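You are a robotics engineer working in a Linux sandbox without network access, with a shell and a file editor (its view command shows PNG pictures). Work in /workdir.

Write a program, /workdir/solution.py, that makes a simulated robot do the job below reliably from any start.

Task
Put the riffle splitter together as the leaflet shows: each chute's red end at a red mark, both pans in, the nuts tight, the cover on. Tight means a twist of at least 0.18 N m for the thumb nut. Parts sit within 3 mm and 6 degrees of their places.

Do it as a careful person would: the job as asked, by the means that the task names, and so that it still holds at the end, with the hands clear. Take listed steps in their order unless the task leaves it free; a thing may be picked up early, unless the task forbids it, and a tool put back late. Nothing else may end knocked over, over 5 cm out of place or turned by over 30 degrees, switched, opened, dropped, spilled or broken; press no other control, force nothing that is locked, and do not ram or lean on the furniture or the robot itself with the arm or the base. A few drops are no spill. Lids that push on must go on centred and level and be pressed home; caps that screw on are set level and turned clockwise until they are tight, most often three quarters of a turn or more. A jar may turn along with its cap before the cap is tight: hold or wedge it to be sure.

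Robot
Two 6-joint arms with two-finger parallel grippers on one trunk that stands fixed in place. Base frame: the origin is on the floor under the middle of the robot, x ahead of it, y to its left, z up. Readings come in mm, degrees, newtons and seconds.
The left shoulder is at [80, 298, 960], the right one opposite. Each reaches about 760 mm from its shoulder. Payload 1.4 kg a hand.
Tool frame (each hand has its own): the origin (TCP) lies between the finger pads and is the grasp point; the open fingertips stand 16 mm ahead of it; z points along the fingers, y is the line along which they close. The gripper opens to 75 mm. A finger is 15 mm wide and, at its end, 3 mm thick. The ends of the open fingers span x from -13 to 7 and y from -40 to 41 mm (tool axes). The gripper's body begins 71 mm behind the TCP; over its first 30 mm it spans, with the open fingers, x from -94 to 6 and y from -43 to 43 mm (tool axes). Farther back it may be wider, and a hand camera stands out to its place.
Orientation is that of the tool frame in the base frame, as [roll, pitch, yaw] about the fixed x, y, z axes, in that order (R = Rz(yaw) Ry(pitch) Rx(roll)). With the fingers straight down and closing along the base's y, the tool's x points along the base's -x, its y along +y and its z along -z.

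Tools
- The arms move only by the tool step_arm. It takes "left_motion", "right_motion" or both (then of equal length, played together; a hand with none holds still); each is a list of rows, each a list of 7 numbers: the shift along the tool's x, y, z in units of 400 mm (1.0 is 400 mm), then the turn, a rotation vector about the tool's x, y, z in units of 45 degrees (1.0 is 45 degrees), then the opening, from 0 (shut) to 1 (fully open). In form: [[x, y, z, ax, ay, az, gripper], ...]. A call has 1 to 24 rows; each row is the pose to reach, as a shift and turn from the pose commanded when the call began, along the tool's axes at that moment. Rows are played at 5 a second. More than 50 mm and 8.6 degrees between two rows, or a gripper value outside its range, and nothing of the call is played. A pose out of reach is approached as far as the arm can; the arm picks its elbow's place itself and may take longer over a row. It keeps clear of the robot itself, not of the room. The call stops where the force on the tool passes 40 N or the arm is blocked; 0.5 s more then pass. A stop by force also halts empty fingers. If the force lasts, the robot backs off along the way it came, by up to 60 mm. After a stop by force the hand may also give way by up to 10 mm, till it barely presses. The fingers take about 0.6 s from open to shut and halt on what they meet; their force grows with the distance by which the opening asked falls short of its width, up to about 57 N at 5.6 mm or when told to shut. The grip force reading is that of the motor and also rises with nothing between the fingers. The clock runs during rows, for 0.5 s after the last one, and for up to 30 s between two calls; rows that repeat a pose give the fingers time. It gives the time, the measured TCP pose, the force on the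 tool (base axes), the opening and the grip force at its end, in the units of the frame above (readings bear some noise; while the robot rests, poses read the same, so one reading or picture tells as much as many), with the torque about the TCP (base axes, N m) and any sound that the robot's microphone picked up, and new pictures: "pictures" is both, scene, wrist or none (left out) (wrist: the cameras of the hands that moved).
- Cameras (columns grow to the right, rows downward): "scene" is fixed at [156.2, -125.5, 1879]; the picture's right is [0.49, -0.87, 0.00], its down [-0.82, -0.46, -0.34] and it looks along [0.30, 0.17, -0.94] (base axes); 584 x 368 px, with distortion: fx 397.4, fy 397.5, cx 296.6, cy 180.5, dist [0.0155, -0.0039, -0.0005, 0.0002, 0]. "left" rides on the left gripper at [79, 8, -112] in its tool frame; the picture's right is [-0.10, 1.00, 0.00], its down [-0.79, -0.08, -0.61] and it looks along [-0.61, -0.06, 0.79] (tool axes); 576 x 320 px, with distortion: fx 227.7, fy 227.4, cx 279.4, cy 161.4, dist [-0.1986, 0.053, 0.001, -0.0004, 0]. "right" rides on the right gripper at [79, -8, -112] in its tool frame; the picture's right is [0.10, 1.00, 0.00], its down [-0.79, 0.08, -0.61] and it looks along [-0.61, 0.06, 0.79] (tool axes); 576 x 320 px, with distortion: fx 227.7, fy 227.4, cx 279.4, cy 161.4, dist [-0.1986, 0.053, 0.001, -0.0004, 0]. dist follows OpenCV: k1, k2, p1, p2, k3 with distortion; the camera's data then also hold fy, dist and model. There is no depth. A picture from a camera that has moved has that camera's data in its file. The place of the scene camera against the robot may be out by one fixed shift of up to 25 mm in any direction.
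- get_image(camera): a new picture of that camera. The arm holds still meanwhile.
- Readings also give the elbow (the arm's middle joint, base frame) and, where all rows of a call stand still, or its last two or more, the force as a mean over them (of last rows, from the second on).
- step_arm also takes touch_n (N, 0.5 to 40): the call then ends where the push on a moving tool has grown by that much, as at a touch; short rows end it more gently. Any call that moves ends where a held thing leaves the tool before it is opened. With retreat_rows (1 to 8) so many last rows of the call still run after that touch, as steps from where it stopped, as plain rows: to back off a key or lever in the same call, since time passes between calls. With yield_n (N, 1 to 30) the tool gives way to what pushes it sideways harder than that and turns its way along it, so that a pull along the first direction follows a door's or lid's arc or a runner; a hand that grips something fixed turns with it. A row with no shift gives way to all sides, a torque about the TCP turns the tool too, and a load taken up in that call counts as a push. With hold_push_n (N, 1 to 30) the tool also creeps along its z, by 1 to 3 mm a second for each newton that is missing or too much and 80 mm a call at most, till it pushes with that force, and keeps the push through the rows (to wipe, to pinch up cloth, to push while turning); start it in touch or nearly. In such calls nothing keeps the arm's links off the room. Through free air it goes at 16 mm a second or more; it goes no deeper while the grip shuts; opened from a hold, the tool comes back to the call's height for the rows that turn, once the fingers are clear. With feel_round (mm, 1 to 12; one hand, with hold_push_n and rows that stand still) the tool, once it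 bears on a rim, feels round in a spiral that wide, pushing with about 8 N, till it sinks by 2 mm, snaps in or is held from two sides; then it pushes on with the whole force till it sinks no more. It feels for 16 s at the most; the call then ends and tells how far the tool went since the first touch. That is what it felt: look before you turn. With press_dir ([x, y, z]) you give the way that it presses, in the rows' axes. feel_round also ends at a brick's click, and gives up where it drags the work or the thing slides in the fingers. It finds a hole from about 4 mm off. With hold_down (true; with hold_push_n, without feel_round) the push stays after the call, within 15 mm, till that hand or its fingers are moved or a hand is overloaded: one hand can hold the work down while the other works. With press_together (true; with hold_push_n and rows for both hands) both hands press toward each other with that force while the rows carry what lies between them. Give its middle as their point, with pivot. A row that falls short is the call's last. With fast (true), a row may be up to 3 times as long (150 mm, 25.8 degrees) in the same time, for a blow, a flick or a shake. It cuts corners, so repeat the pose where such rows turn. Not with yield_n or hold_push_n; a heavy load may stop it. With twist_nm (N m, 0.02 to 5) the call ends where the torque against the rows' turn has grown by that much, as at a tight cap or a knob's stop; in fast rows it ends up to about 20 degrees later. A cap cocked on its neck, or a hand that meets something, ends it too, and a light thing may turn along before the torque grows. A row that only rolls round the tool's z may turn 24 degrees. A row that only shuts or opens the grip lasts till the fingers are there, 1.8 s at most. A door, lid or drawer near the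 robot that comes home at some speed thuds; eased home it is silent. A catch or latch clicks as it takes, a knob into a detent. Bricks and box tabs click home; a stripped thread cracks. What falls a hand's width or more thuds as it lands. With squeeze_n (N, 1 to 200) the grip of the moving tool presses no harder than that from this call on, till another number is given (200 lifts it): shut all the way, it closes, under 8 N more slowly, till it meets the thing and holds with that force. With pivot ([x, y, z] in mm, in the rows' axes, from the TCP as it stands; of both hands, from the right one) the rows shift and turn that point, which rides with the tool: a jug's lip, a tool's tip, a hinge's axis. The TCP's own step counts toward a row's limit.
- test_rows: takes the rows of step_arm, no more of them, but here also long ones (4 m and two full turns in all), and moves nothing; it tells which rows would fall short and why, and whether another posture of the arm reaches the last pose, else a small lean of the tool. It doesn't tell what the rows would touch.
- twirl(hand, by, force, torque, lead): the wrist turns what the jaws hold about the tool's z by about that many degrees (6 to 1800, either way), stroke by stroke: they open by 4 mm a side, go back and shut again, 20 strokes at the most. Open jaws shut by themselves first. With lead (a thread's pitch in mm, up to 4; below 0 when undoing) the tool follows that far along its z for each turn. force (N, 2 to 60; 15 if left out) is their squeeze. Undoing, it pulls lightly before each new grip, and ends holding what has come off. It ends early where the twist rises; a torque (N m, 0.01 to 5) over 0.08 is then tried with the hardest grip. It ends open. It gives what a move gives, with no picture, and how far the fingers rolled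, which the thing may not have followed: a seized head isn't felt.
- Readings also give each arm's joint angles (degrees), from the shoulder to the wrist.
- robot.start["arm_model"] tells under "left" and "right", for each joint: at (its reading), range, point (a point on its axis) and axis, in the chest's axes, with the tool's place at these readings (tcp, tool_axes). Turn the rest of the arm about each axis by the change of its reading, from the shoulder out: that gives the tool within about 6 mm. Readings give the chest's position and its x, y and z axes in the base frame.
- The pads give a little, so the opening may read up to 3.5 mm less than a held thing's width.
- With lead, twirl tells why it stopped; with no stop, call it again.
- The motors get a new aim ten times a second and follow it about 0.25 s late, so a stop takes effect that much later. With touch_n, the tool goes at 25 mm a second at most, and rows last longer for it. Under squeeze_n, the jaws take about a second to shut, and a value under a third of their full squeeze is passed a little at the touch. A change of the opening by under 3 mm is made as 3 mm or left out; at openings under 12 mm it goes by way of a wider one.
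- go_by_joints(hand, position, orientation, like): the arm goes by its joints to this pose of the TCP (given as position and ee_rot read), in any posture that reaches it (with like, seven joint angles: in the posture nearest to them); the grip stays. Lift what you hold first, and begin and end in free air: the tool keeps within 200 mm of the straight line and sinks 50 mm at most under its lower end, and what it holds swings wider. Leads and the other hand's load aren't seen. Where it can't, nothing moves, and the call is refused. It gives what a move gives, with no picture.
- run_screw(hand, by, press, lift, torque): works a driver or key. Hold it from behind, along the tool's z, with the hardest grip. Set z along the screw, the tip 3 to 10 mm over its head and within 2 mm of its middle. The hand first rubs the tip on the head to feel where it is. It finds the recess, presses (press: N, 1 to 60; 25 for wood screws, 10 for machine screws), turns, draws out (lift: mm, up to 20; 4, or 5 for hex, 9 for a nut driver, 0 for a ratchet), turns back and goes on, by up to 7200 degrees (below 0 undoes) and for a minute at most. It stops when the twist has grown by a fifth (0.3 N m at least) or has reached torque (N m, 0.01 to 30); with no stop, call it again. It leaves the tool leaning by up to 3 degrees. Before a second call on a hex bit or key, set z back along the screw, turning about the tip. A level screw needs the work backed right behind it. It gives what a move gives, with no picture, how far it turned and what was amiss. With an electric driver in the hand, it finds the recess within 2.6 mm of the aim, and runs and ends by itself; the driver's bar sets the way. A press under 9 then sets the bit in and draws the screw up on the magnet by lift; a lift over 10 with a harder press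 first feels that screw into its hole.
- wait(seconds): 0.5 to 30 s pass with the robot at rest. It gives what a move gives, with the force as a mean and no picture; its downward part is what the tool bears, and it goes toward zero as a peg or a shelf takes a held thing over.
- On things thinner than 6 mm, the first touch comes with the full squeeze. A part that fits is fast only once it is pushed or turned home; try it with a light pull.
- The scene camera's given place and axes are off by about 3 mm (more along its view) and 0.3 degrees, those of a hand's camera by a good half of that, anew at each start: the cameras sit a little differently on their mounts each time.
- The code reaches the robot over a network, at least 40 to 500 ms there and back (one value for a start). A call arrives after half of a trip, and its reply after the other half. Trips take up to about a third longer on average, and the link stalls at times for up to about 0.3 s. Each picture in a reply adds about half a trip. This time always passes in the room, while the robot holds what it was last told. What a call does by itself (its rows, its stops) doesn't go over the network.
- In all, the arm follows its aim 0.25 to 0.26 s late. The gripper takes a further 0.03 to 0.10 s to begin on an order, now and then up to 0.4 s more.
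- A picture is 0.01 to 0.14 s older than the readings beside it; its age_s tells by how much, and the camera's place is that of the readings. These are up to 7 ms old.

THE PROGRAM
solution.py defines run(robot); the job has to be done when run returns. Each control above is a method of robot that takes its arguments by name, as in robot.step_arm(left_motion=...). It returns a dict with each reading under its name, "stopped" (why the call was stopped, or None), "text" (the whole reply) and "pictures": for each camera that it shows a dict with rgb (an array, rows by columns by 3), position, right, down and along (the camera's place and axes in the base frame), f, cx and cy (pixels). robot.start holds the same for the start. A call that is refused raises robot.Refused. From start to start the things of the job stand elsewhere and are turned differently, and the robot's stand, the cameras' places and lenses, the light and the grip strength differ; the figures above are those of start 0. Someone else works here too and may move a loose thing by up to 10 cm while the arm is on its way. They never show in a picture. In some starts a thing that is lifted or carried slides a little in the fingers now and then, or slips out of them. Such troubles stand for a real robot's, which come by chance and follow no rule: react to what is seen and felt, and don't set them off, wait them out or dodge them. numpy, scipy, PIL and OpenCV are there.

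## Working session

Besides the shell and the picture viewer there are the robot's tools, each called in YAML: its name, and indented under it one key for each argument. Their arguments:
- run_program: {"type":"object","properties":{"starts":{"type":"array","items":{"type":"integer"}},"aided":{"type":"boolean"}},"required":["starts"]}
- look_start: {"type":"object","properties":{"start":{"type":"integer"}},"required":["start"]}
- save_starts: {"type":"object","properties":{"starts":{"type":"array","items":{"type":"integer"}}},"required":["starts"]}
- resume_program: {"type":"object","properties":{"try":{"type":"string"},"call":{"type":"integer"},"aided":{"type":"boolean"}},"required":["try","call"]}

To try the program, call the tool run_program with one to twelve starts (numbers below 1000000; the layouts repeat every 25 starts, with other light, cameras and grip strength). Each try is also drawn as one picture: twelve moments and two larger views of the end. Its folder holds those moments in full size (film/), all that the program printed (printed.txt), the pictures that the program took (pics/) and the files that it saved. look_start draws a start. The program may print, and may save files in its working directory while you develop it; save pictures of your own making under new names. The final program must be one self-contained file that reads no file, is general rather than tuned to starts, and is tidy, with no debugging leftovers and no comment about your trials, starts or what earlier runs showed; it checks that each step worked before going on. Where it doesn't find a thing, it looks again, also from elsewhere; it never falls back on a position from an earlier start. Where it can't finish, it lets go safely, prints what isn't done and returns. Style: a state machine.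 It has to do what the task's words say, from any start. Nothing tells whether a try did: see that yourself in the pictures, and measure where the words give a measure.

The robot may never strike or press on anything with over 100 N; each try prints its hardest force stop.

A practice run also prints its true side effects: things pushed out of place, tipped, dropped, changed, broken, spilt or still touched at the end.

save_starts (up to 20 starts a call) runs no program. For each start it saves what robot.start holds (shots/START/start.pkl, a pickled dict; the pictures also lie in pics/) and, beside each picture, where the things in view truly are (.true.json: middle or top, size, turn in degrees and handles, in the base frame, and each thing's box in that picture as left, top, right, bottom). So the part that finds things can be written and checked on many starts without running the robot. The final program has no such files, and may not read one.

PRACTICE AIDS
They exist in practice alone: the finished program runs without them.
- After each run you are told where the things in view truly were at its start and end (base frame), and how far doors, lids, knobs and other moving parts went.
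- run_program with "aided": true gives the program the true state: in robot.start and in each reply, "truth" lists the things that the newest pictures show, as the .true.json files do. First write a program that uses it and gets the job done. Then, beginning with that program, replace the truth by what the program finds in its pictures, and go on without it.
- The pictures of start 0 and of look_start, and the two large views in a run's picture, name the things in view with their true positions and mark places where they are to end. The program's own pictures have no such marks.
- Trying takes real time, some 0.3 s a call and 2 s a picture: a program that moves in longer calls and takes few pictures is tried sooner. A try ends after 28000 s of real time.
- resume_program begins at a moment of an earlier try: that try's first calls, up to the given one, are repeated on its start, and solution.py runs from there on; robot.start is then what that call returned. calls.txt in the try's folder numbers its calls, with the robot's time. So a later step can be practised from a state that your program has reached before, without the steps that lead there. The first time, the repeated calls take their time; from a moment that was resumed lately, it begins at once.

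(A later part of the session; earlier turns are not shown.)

```bash
cd /workdir; cat runs/005_start0/printed.txt
```

```text
0 left [400, 200, 1000] 30 (array([-4.6,  4.5, -8.8]), array([ 1.1,  1.9, -0.1])) [13.8, 0.4, 0.0, 103.4, 48.3, 89.2, 13.7] [-1.5, 1.4, -2.1] 1.8
1 left [620, 170, 1040] 50 (array([-6.2,  0.8,  2.6]), array([0.1, 0.9, 0.2])) [12.0, 34.3, 0.0, 57.1, 39.5, 89.3, 12.6] [-9.5, 1.8, -3.9] 4.1
2 left [620, 50, 1040] 50 (array([-1.3, -1.4, 10.3]), array([ 0.2, -1.1, -0.2])) [22.4, 49.4, 0.0, 30.7, 49.0, 88.9, 22.4] [-5.6, 1.4, -0.9] 5.8
3 left [590, -40, 1040] 54 (array([-1. , -0.7, -4.8]), array([ 1.1,  0.7, -0.4])) [30.3, 49.8, 0.0, 35.5, 42.0, 88.1, 30.6] [7.4, -4.8, 2.6] 7.5
4 left [600, -20, 950] 50 (array([ -1.9,  -1.3, -10.8]), array([0.4, 1.5, 0.2])) [28.4, 49.3, 0.0, 55.7, 26.6, 88.2, 29.6] [9.5, -5.1, 1.5] 9.2
5 left [620, 60, 950] 50 (array([  0.3,   3.1, -14. ]), array([0.1, 1.6, 0.7])) [20.9, 44.3, 0.0, 64.8, 22.4, 88.4, 22.5] [9.5, -2.8, 1.4] 10.6
6 left [630, 170, 950] 50 (array([  0.3,   2.6, -14.1]), array([-0.1,  2. ,  0.6])) [11.4, 38.7, 0.0, 73.7, 19.7, 89.0, 12.7] [10.0, -1.7, 0.9] 12.3
7 left [640, 200, 900] 50 (array([ 0.1, -0.8, 14. ]), array([-0.6, -0.6,  0.2])) [8.9, 39.2, 0.0, 79.5, 10.6, 89.1, 9.7] [0.2, -0.2, 2.1] 13.8
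8 left [500, 150, 980] 14 (array([-1.7, -1.2,  8.2]), array([-0.8, -1. , -0.5])) [17.1, 43.6, 0.0, 41.8, 79.5, 89.0, 16.7] [-7.6, 2.5, -2.6] 15.8
9 left [520, 34, 960] 24 (array([-6.5,  1.3,  6.6]), array([ 0.5,  0.4, -0.8])) [27.8, 50.9, 0.0, 35.4, 70.3, 89.0, 27.1] [-9.3, 4.2, -4.5] 17.5
10 left [450, 34, 920] 6 (array([ 3.3, -3.5, 12.6]), array([-1.5, -1.7, -0.7])) [31.4, 54.3, 0.0, 35.4, 82.1, 89.2, 30.8] [1.3, 0.2, 2.3] 19.2
11 left [480, 34, 900] 10 (array([-0.9, -0.7,  3.5]), array([-0.2,  0.1,  0.5])) [29.7, 58.1, 0.0, 34.9, 77.0, 89.3, 30.3] [2.9, -1.0, 1.6] 20.4
12 left [480, 100, 900] 4 (array([  1.8,   1.2, -11.1]), array([0.2, 1. , 0.8])) [22.9, 57.7, 0.0, 39.3, 80.0, 89.6, 23.7] [1.6, -0.6, -1.3] 21.9
13 left [480, -40, 900] 18 (array([-3. ,  3.6,  9.3]), array([ 0.3, -0.2, -0.5])) [35.9, 60.5, 0.0, 29.8, 71.8, 89.2, 35.5] [-4.6, 1.8, 0.0] 23.8
14 left [520, 34, 890] 16 (array([3.7, 0.7, 6.8]), array([-0.8, -0.7,  0.9])) [27.3, 62.8, 0.0, 27.8, 72.3, 89.2, 28.3] [-6.6, 3.3, -0.7] 25.2
15 left [560, 34, 900] 26 (array([ -1.9,   1.7, -14. ]), array([0.9, 1.6, 0.4])) [25.8, 61.3, 0.0, 34.6, 60.0, 89.3, 26.3] [5.2, -3.3, -0.5] 26.9
16 left [400, 34, 900] 0 (array([ 0.3, -0.8, -9.9]), array([ 0.1,  0.7, -0.4])) [34.7, 48.8, 0.0, 55.9, 75.9, 89.7, 34.3] [4.9, -3.4, -0.8] 28.8
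17 left [400, 34, 840] 0 (array([ 1.3, -1.3,  6.4]), array([-0.6, -0.4, -0.3])) [34.7, 48.7, 0.0, 65.8, 64.8, 89.7, 34.4] [2.2, -1.4, 1.5] 30.2
18 left [400, 34, 930] 0 (array([-1.5,  0.3, -8.2]), array([ 0.3,  0.9, -0.3])) [34.7, 48.9, 0.0, 48.5, 83.5, 89.7, 34.4] [1.0, -0.1, -2.7] 31.9
19 left [380, 222, 900] 0 (array([ 0. , -2.2, -2.3]), array([0.5, 1. , 0.7])) [12.5, 25.2, 0.0, 92.7, 63.2, 90.2, 13.2] [6.0, -0.8, 0.3] 34.0
20 left [380, 222, 820] 0 (array([-0.2, -1.6,  5. ]), array([ 0.1, -0.4,  0.5])) [12.4, 29.7, 0.0, 103.4, 46.6, 90.2, 12.9] [-0.1, -0.8, 0.0] 35.4
21 left [350, 222, 820] 0 (array([-2.4,  1. , -2.8]), array([ 0.5,  1.3, -0.9])) [8.4, 22.9, 0.0, 116.3, 42.2, 90.3, 52.5] [3.9, -1.1, -2.1] 37.7
22 left [360, 222, 820] 0 (array([-1.9,  0.9, -4. ]), array([ 0.4,  0.8, -0.8])) [6.5, 18.5, 0.0, 122.8, 39.5, 90.3, 95.8] [5.5, -1.6, -1.9] 40.0
23 left [360, 222, 820] 0 (array([-0.9,  2.1,  1.9]), array([ 0. , -0.4,  1.1])) [17.9, 25.4, 0.0, 111.0, 43.2, 90.1, -26.0] [-5.6, 1.5, 0.5] 44.5
24 left [340, 160, 820] 0 (array([-1. ,  3. ,  1.8]), array([-0.2, -0.2, -0.6])) [23.0, 26.2, 0.0, 109.9, 43.7, 89.9, 22.4] [-4.5, 2.7, 1.3] 46.7
25 left [340, 160, 820] 0 (array([-0.7,  1.6, -4.6]), array([0.6, 1.2, 1.1])) [33.0, 25.2, 0.0, 113.3, 42.8, 89.8, -55.9] [4.5, -3.7, -2.1] 50.2
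26 left [340, 160, 860] 0 (array([-5.7,  1. , -9.2]), array([ 0.6,  1.5, -0.9])) [23.7, 24.1, 0.0, 105.7, 51.8, 89.9, 22.7] [0.1, -0.5, -3.2] 53.7
27 left [530, 309, 860] 2 (array([0.8, 2.9, 6. ]), array([ 0.5, -1. ,  0.8])) [-1.2, 60.9, 0.0, 38.3, 77.8, 90.5, -0.4] [-9.1, -0.6, -1.8] 56.4
28 left [530, 309, 820] 0 (array([0.3, 2.5, 7.7]), array([ 0.5, -0.7,  0.6])) [-1.2, 64.9, 0.0, 39.6, 74.7, 90.4, -0.6] [1.7, 0.4, 1.7] 57.6
29 left [660, 376, 840] 32 (array([-2. ,  0.4,  9.3]), array([0.3, 0.2, 0.4])) [-6.6, 65.9, 0.0, 35.8, 46.5, 90.8, -6.5] [-13.1, -1.5, -0.1] 59.7
30 left [400, 300, 950] 0 (array([ 4.3,  2.4, -4.4]), array([ 0.3,  0.1, -0.2])) [-0.2, 26.3, 0.0, 79.9, 73.9, 90.3, -0.4] [6.8, 0.7, 2.1] 62.4
31 right [400, -290, 900] 0 (array([-6. , -0.3,  0.5]), array([-0.2,  0.5,  0.4])) [1.6, 25.8, 0.0, 91.1, 63.6, 90.1, 1.1] [-5.9, 0.4, -0.3] 64.4
32 right [400, -290, 830] 0 (array([ 1.6, -0.3,  4.9]), array([-0.1, -0.4,  0.4])) [1.5, 31.3, 0.0, 98.3, 50.0, 90.1, 1.1] [1.0, 0.7, 1.2] 65.9
33 right [400, -180, 830] 0 (array([-3.2,  0.8,  3.3]), array([ 0.3, -0.4,  0.7])) [17.6, 34.1, 0.0, 94.2, 51.2, 89.8, 16.9] [-6.8, -2.3, 0.4] 67.5
34 right [400, -400, 830] 0 (array([ 1.6, -1.7,  3. ]), array([-0.5, -0.4, -0.7])) [-14.7, 34.0, 0.0, 94.4, 51.1, 90.4, -14.0] [2.0, -0.9, 0.3] 69.6
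35 right [540, -236, 850] 4 (array([ 4.5,  1.9, 10.5]), array([ 0.1, -1.5,  0.7])) [7.2, 64.9, 0.0, 31.5, 78.1, 90.0, 6.5] [-11.5, -1.3, -0.1] 71.9
36 right [540, -236, 810] 2 (array([1.4, 2. , 8.8]), array([ 0. , -0.6,  0.7])) [7.2, 69.1, 0.0, 33.2, 75.1, 90.0, 6.5] [-9.6, -1.0, 0.3] 73.2
37 right [650, -215, 830] 28 (array([-0.4, -2.6, 10. ]), array([-0.5, -0. ,  0. ])) [7.4, 71.6, 0.0, 25.4, 55.0, 90.0, 7.3] [-10.3, -1.9, 1.0] 75.0
38 right [660, -215, 790] 30 (array([5.7, 0.2, 7.8]), array([ 0.2, -1.1,  0.3])) [7.3, 73.1, 0.0, 33.1, 42.7, 89.5, 7.2] [9.0, 1.4, 2.8] 76.3
39 right [560, -90, 900] 20 (array([  2.8,   0.2, -15.3]), array([-0.5,  0.8,  0.6])) [20.9, 64.7, 0.0, 27.2, 69.1, 89.3, 20.3] [6.1, 2.8, -1.6] 78.4
40 right [490, -90, 900] 6 (array([  0.7,  -0.2, -12.2]), array([-0.1,  1.4,  0.5])) [23.6, 61.1, 0.0, 33.0, 81.3, 89.3, 23.2] [4.1, 2.5, -1.1] 79.8
41 right [430, -90, 900] 0 (array([ 0.4, -1.3, -6.6]), array([-0. ,  1.1,  0.6])) [26.6, 47.9, 0.0, 56.7, 76.3, 89.6, 26.0] [9.3, 4.3, 1.7] 81.3
```

```bash
cd /workdir; cat > show.py <<'EOF'
import sys, pickle, cv2, numpy as np
def pics(path):
    return [list(r['pictures'].values())[0] for r in pickle.load(open(path,'rb'))]
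def mont(ims, cols, out, sc=1.0, labels=None, rot=False):
    o=[]
    for i,im in enumerate(ims):
        if rot: im=im[::-1,::-1]
        im=cv2.resize(np.ascontiguousarray(im[...,::-1]),None,fx=sc,fy=sc,interpolation=cv2.INTER_CUBIC)
        cv2.putText(im,str(labels[i] if labels is not None else i),(5,25),0,0.8,(0,255,255),2); o.append(im)
    while len(o)%cols: o.append(np.zeros_like(o[0]))
    cv2.imwrite(out,np.vstack([np.hstack(o[i:i+cols]) for i in range(0,len(o),cols)]))
if __name__=='__main__':
    P=pics(sys.argv[1]); idx=eval(sys.argv[2]); 
    mont([P[i]['rgb'] for i in idx], int(sys.argv[3]), sys.argv[5], float(sys.argv[4]), list(idx), len(sys.argv)>6)
EOF
python3 show.py runs/005_start0/log.pkl "range(0,9)" 3 1 tmp/a.png r; python3 show.py runs/005_start0/log.pkl "range(9,21)" 3 1 tmp/b.png r
```

```text
(no output)
```

View /workdir/tmp/a.png

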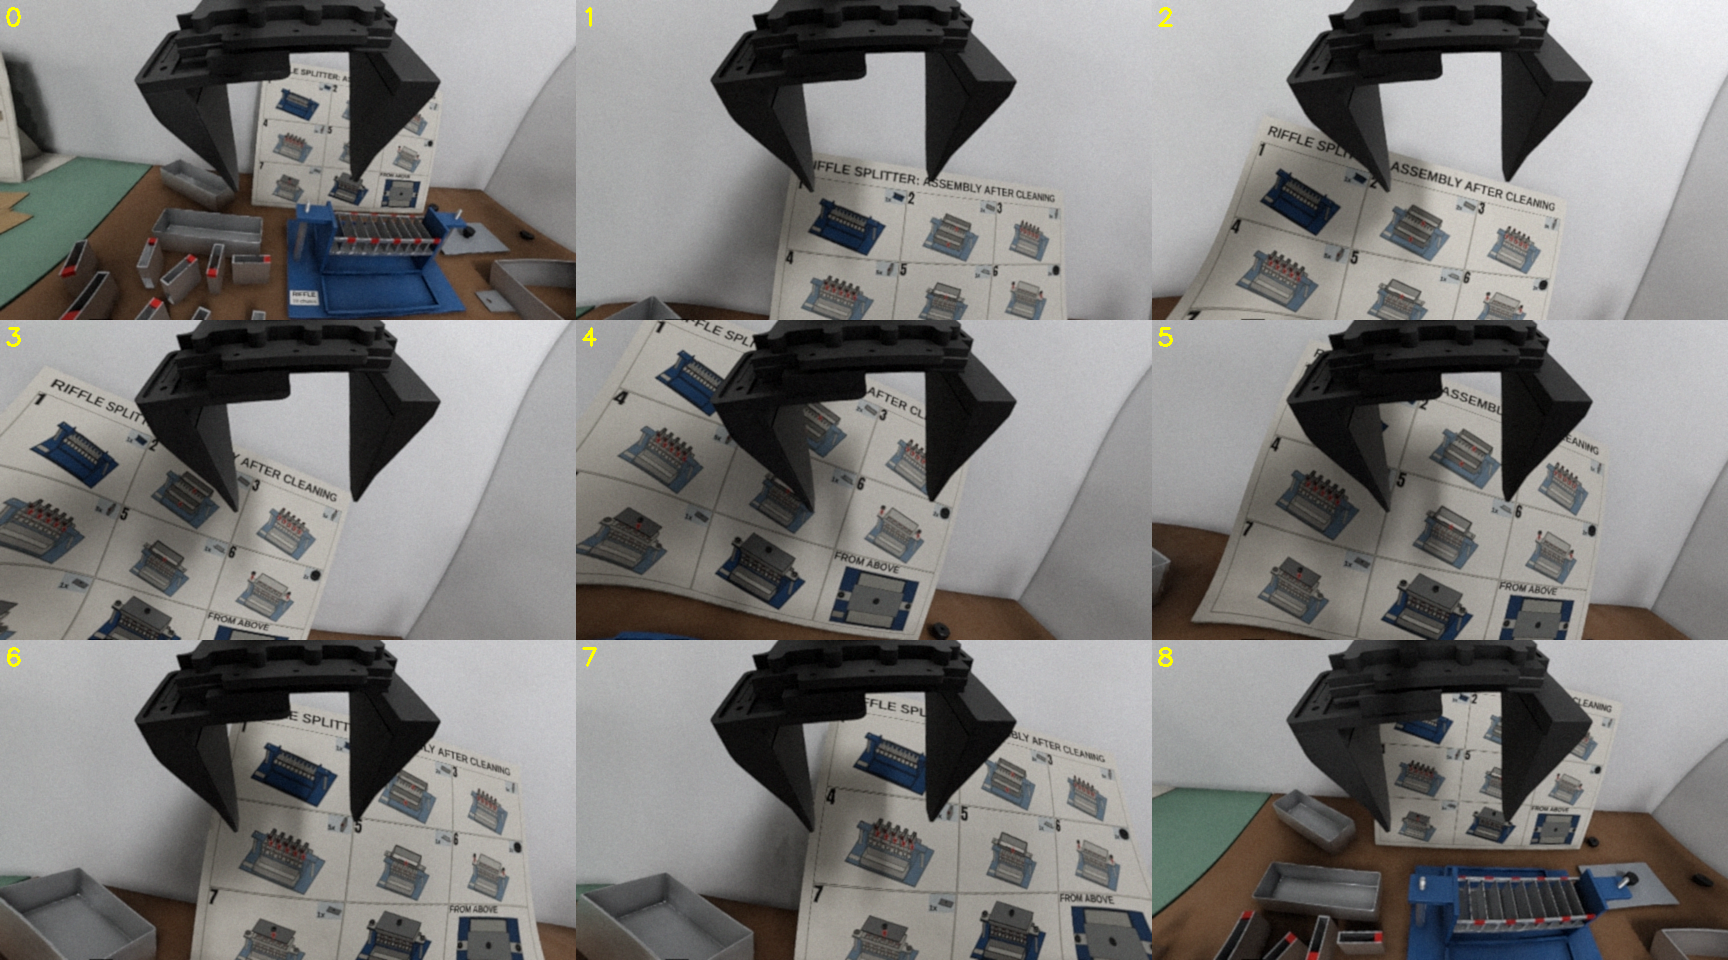

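View /workdir/tmp/b.png

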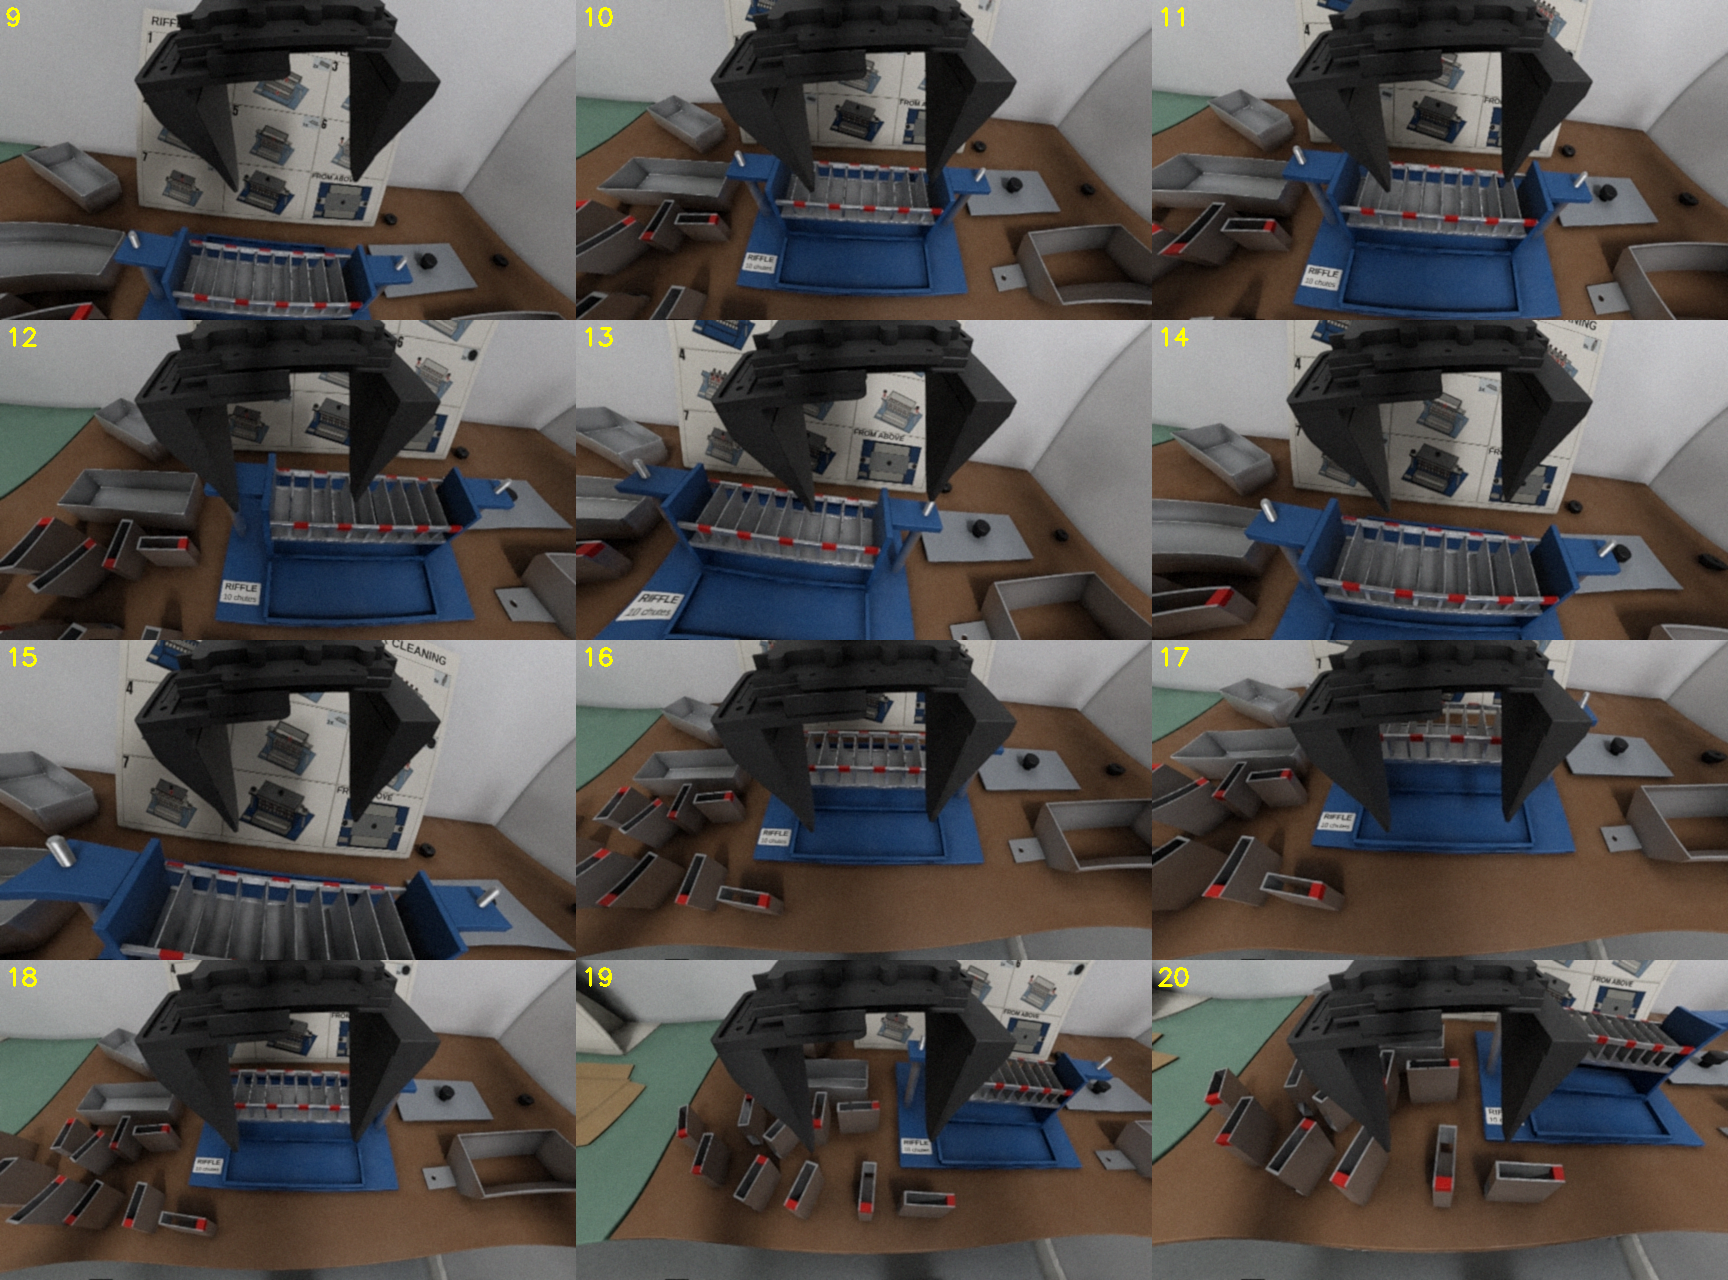

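```bash
cd /workdir; python3 -c "
from show import *
P=pics('runs/005_start0/log.pkl')
def crop(i,x0,y0,x1,y1,sc):
    im=P[i]['rgb'][::-1,::-1][y0:y1,x0:x1]
    return cv2.resize(np.ascontiguousarray(im[...,::-1]),None,fx=sc,fy=sc,interpolation=cv2.INTER_CUBIC)
a=crop(3,0,60,360,320,5); cv2.imwrite('tmp/a.png',a)
a=crop(4,0,90,390,320,4.6); cv2.imwrite('tmp/b.png',a)
a=crop(14,80,160,490,320,4.5); cv2.imwrite('tmp/c.png',np.vstack([a,crop(11,80,130,490,320,4.5)]))
"
```

```text
(no output)
```

View /workdir/tmp/a.png

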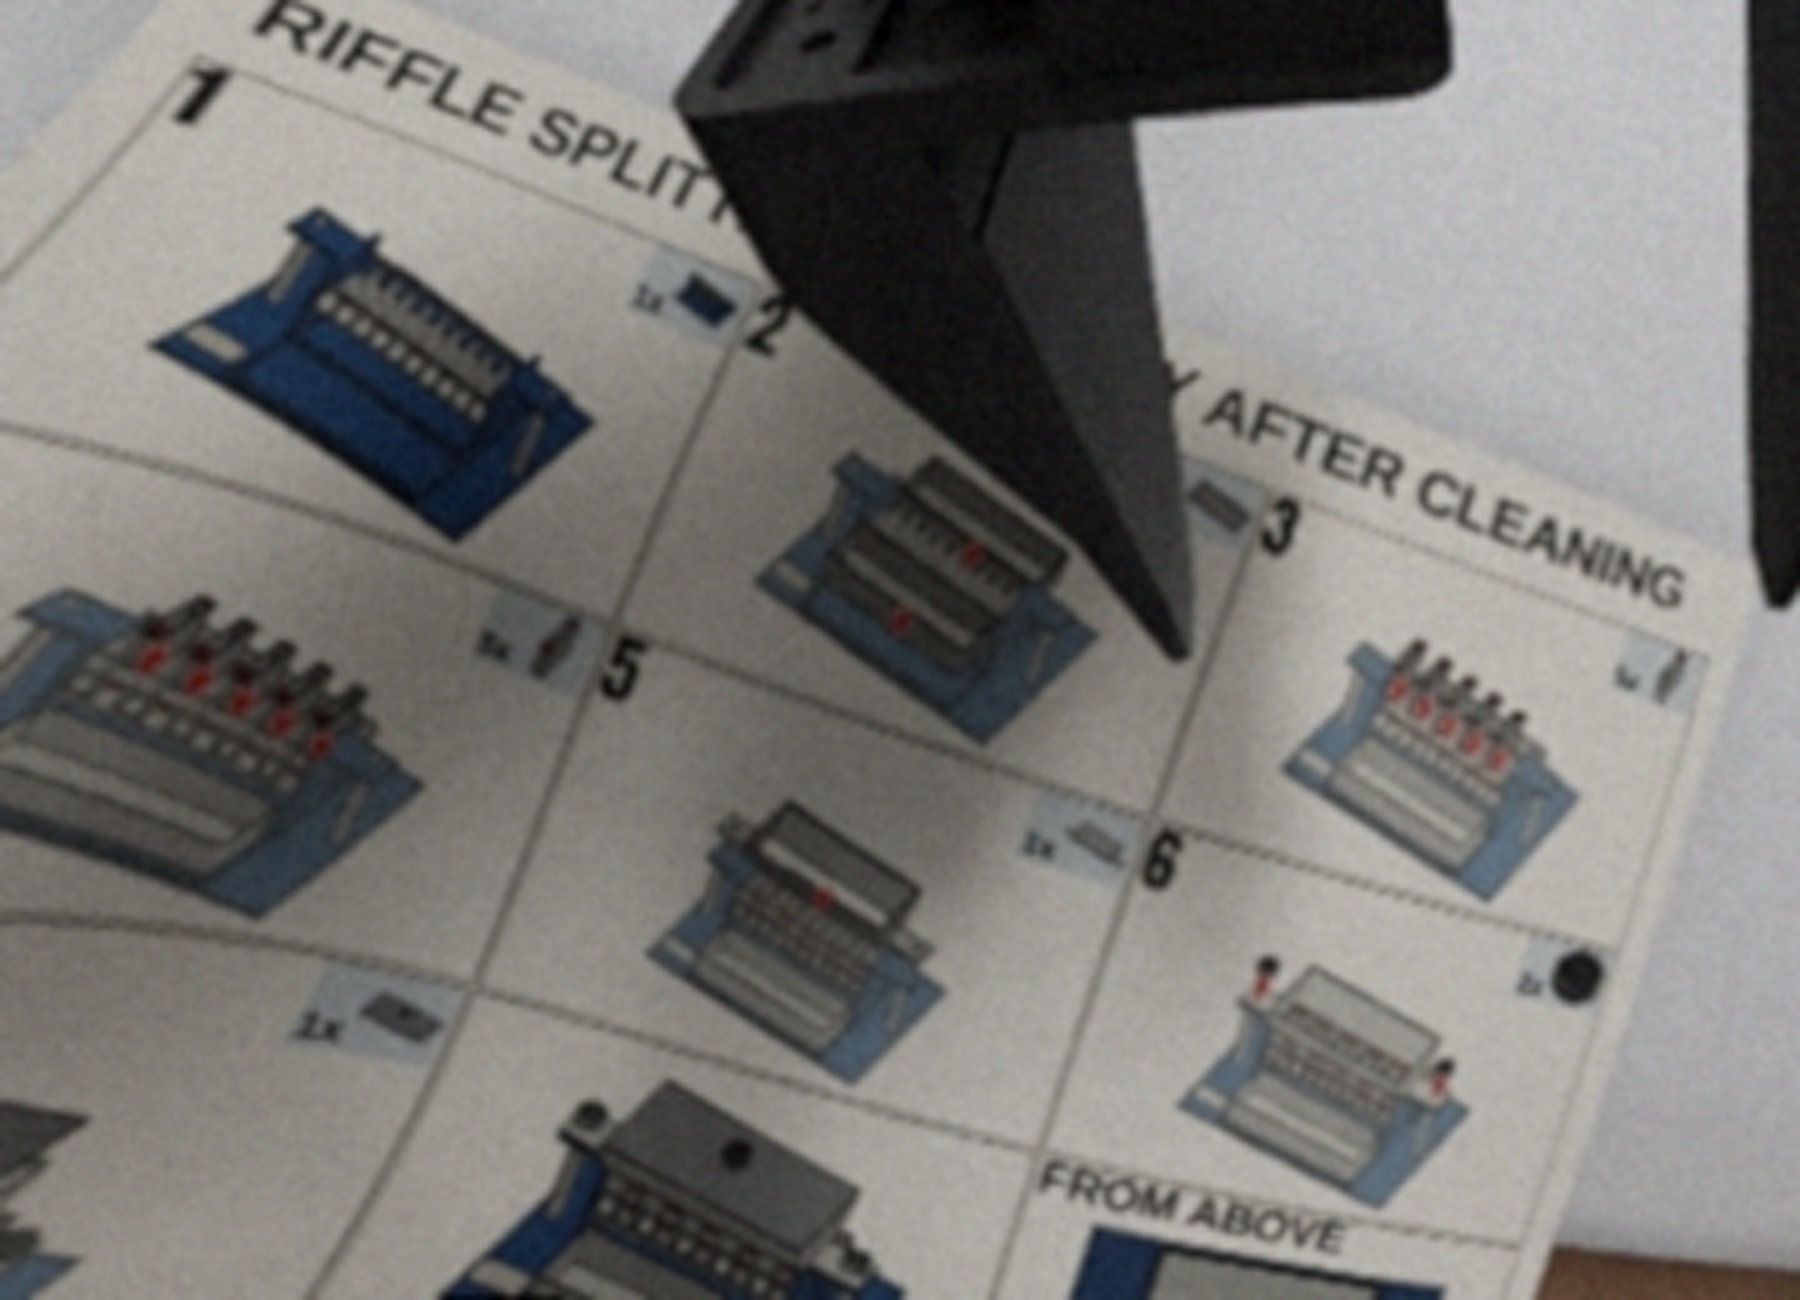

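View /workdir/tmp/c.png

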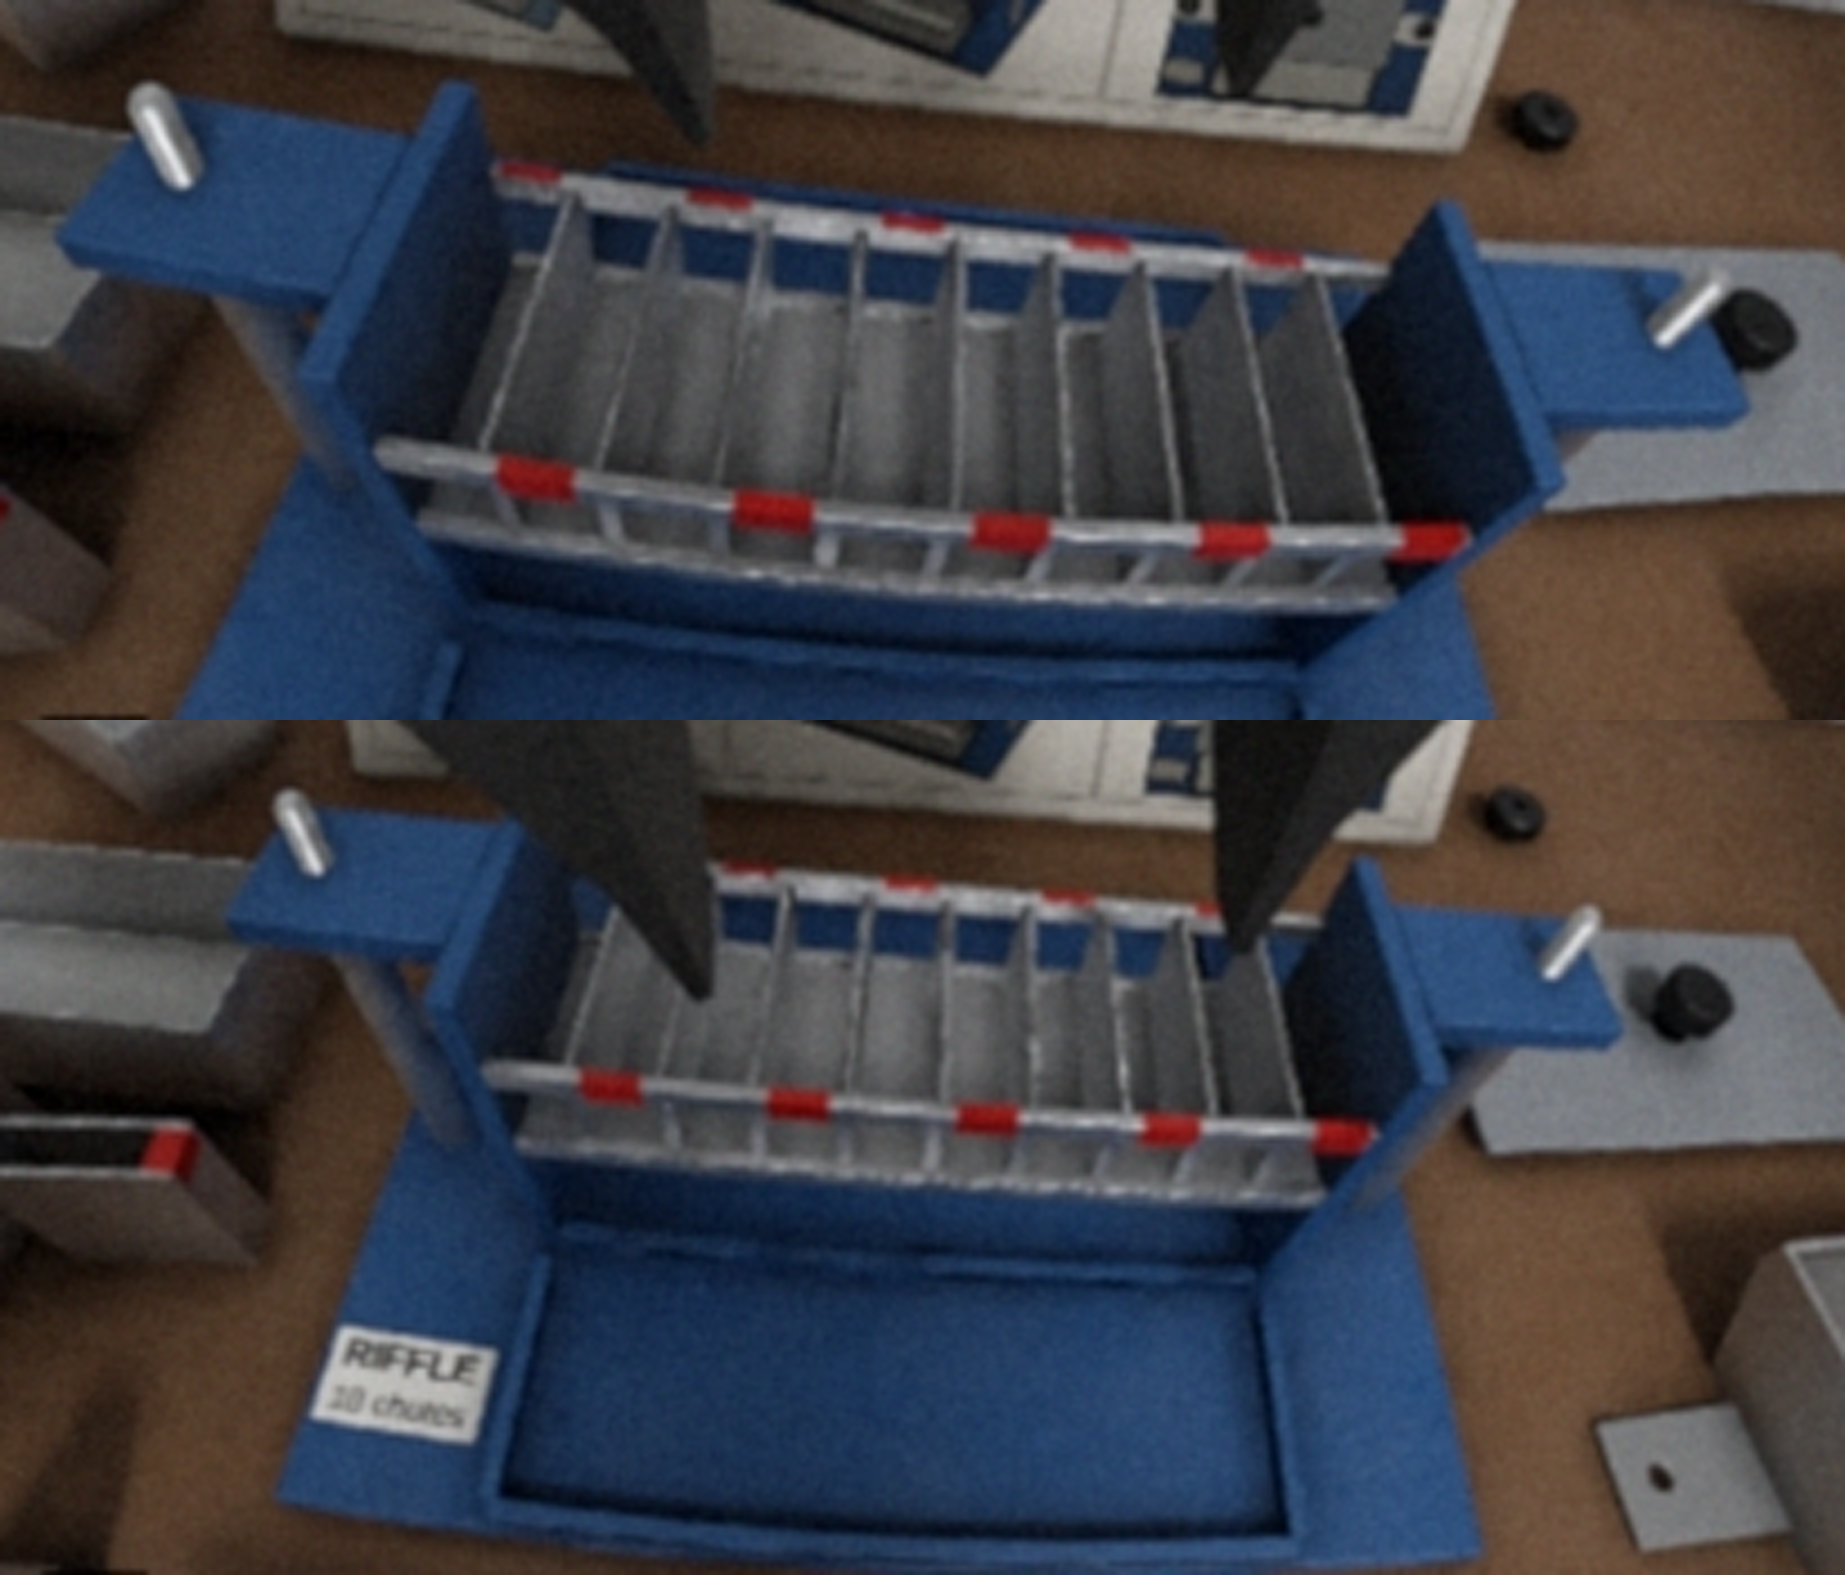

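```bash
cd /workdir; python3 show.py runs/005_start0/log.pkl "range(21,30)" 3 1 tmp/a.png r; python3 show.py runs/005_start0/log.pkl "range(30,42)" 3 1 tmp/b.png r;  python3 -c "
from show import *
P=pics('runs/005_start0/log.pkl')
def crop(i,x0,y0,x1,y1,sc):
    im=P[i]['rgb'][::-1,::-1][y0:y1,x0:x1]
    im=(255*(im/255.)**0.7).astype(np.uint8)
    return cv2.resize(np.ascontiguousarray(im[...,::-1]),None,fx=sc,fy=sc,interpolation=cv2.INTER_CUBIC)
cv2.imwrite('tmp/c.png',np.vstack([crop(20,40,90,440,260,4.5),crop(23,100,120,500,300,4.5)]))
"
```

```text
(no output)
```

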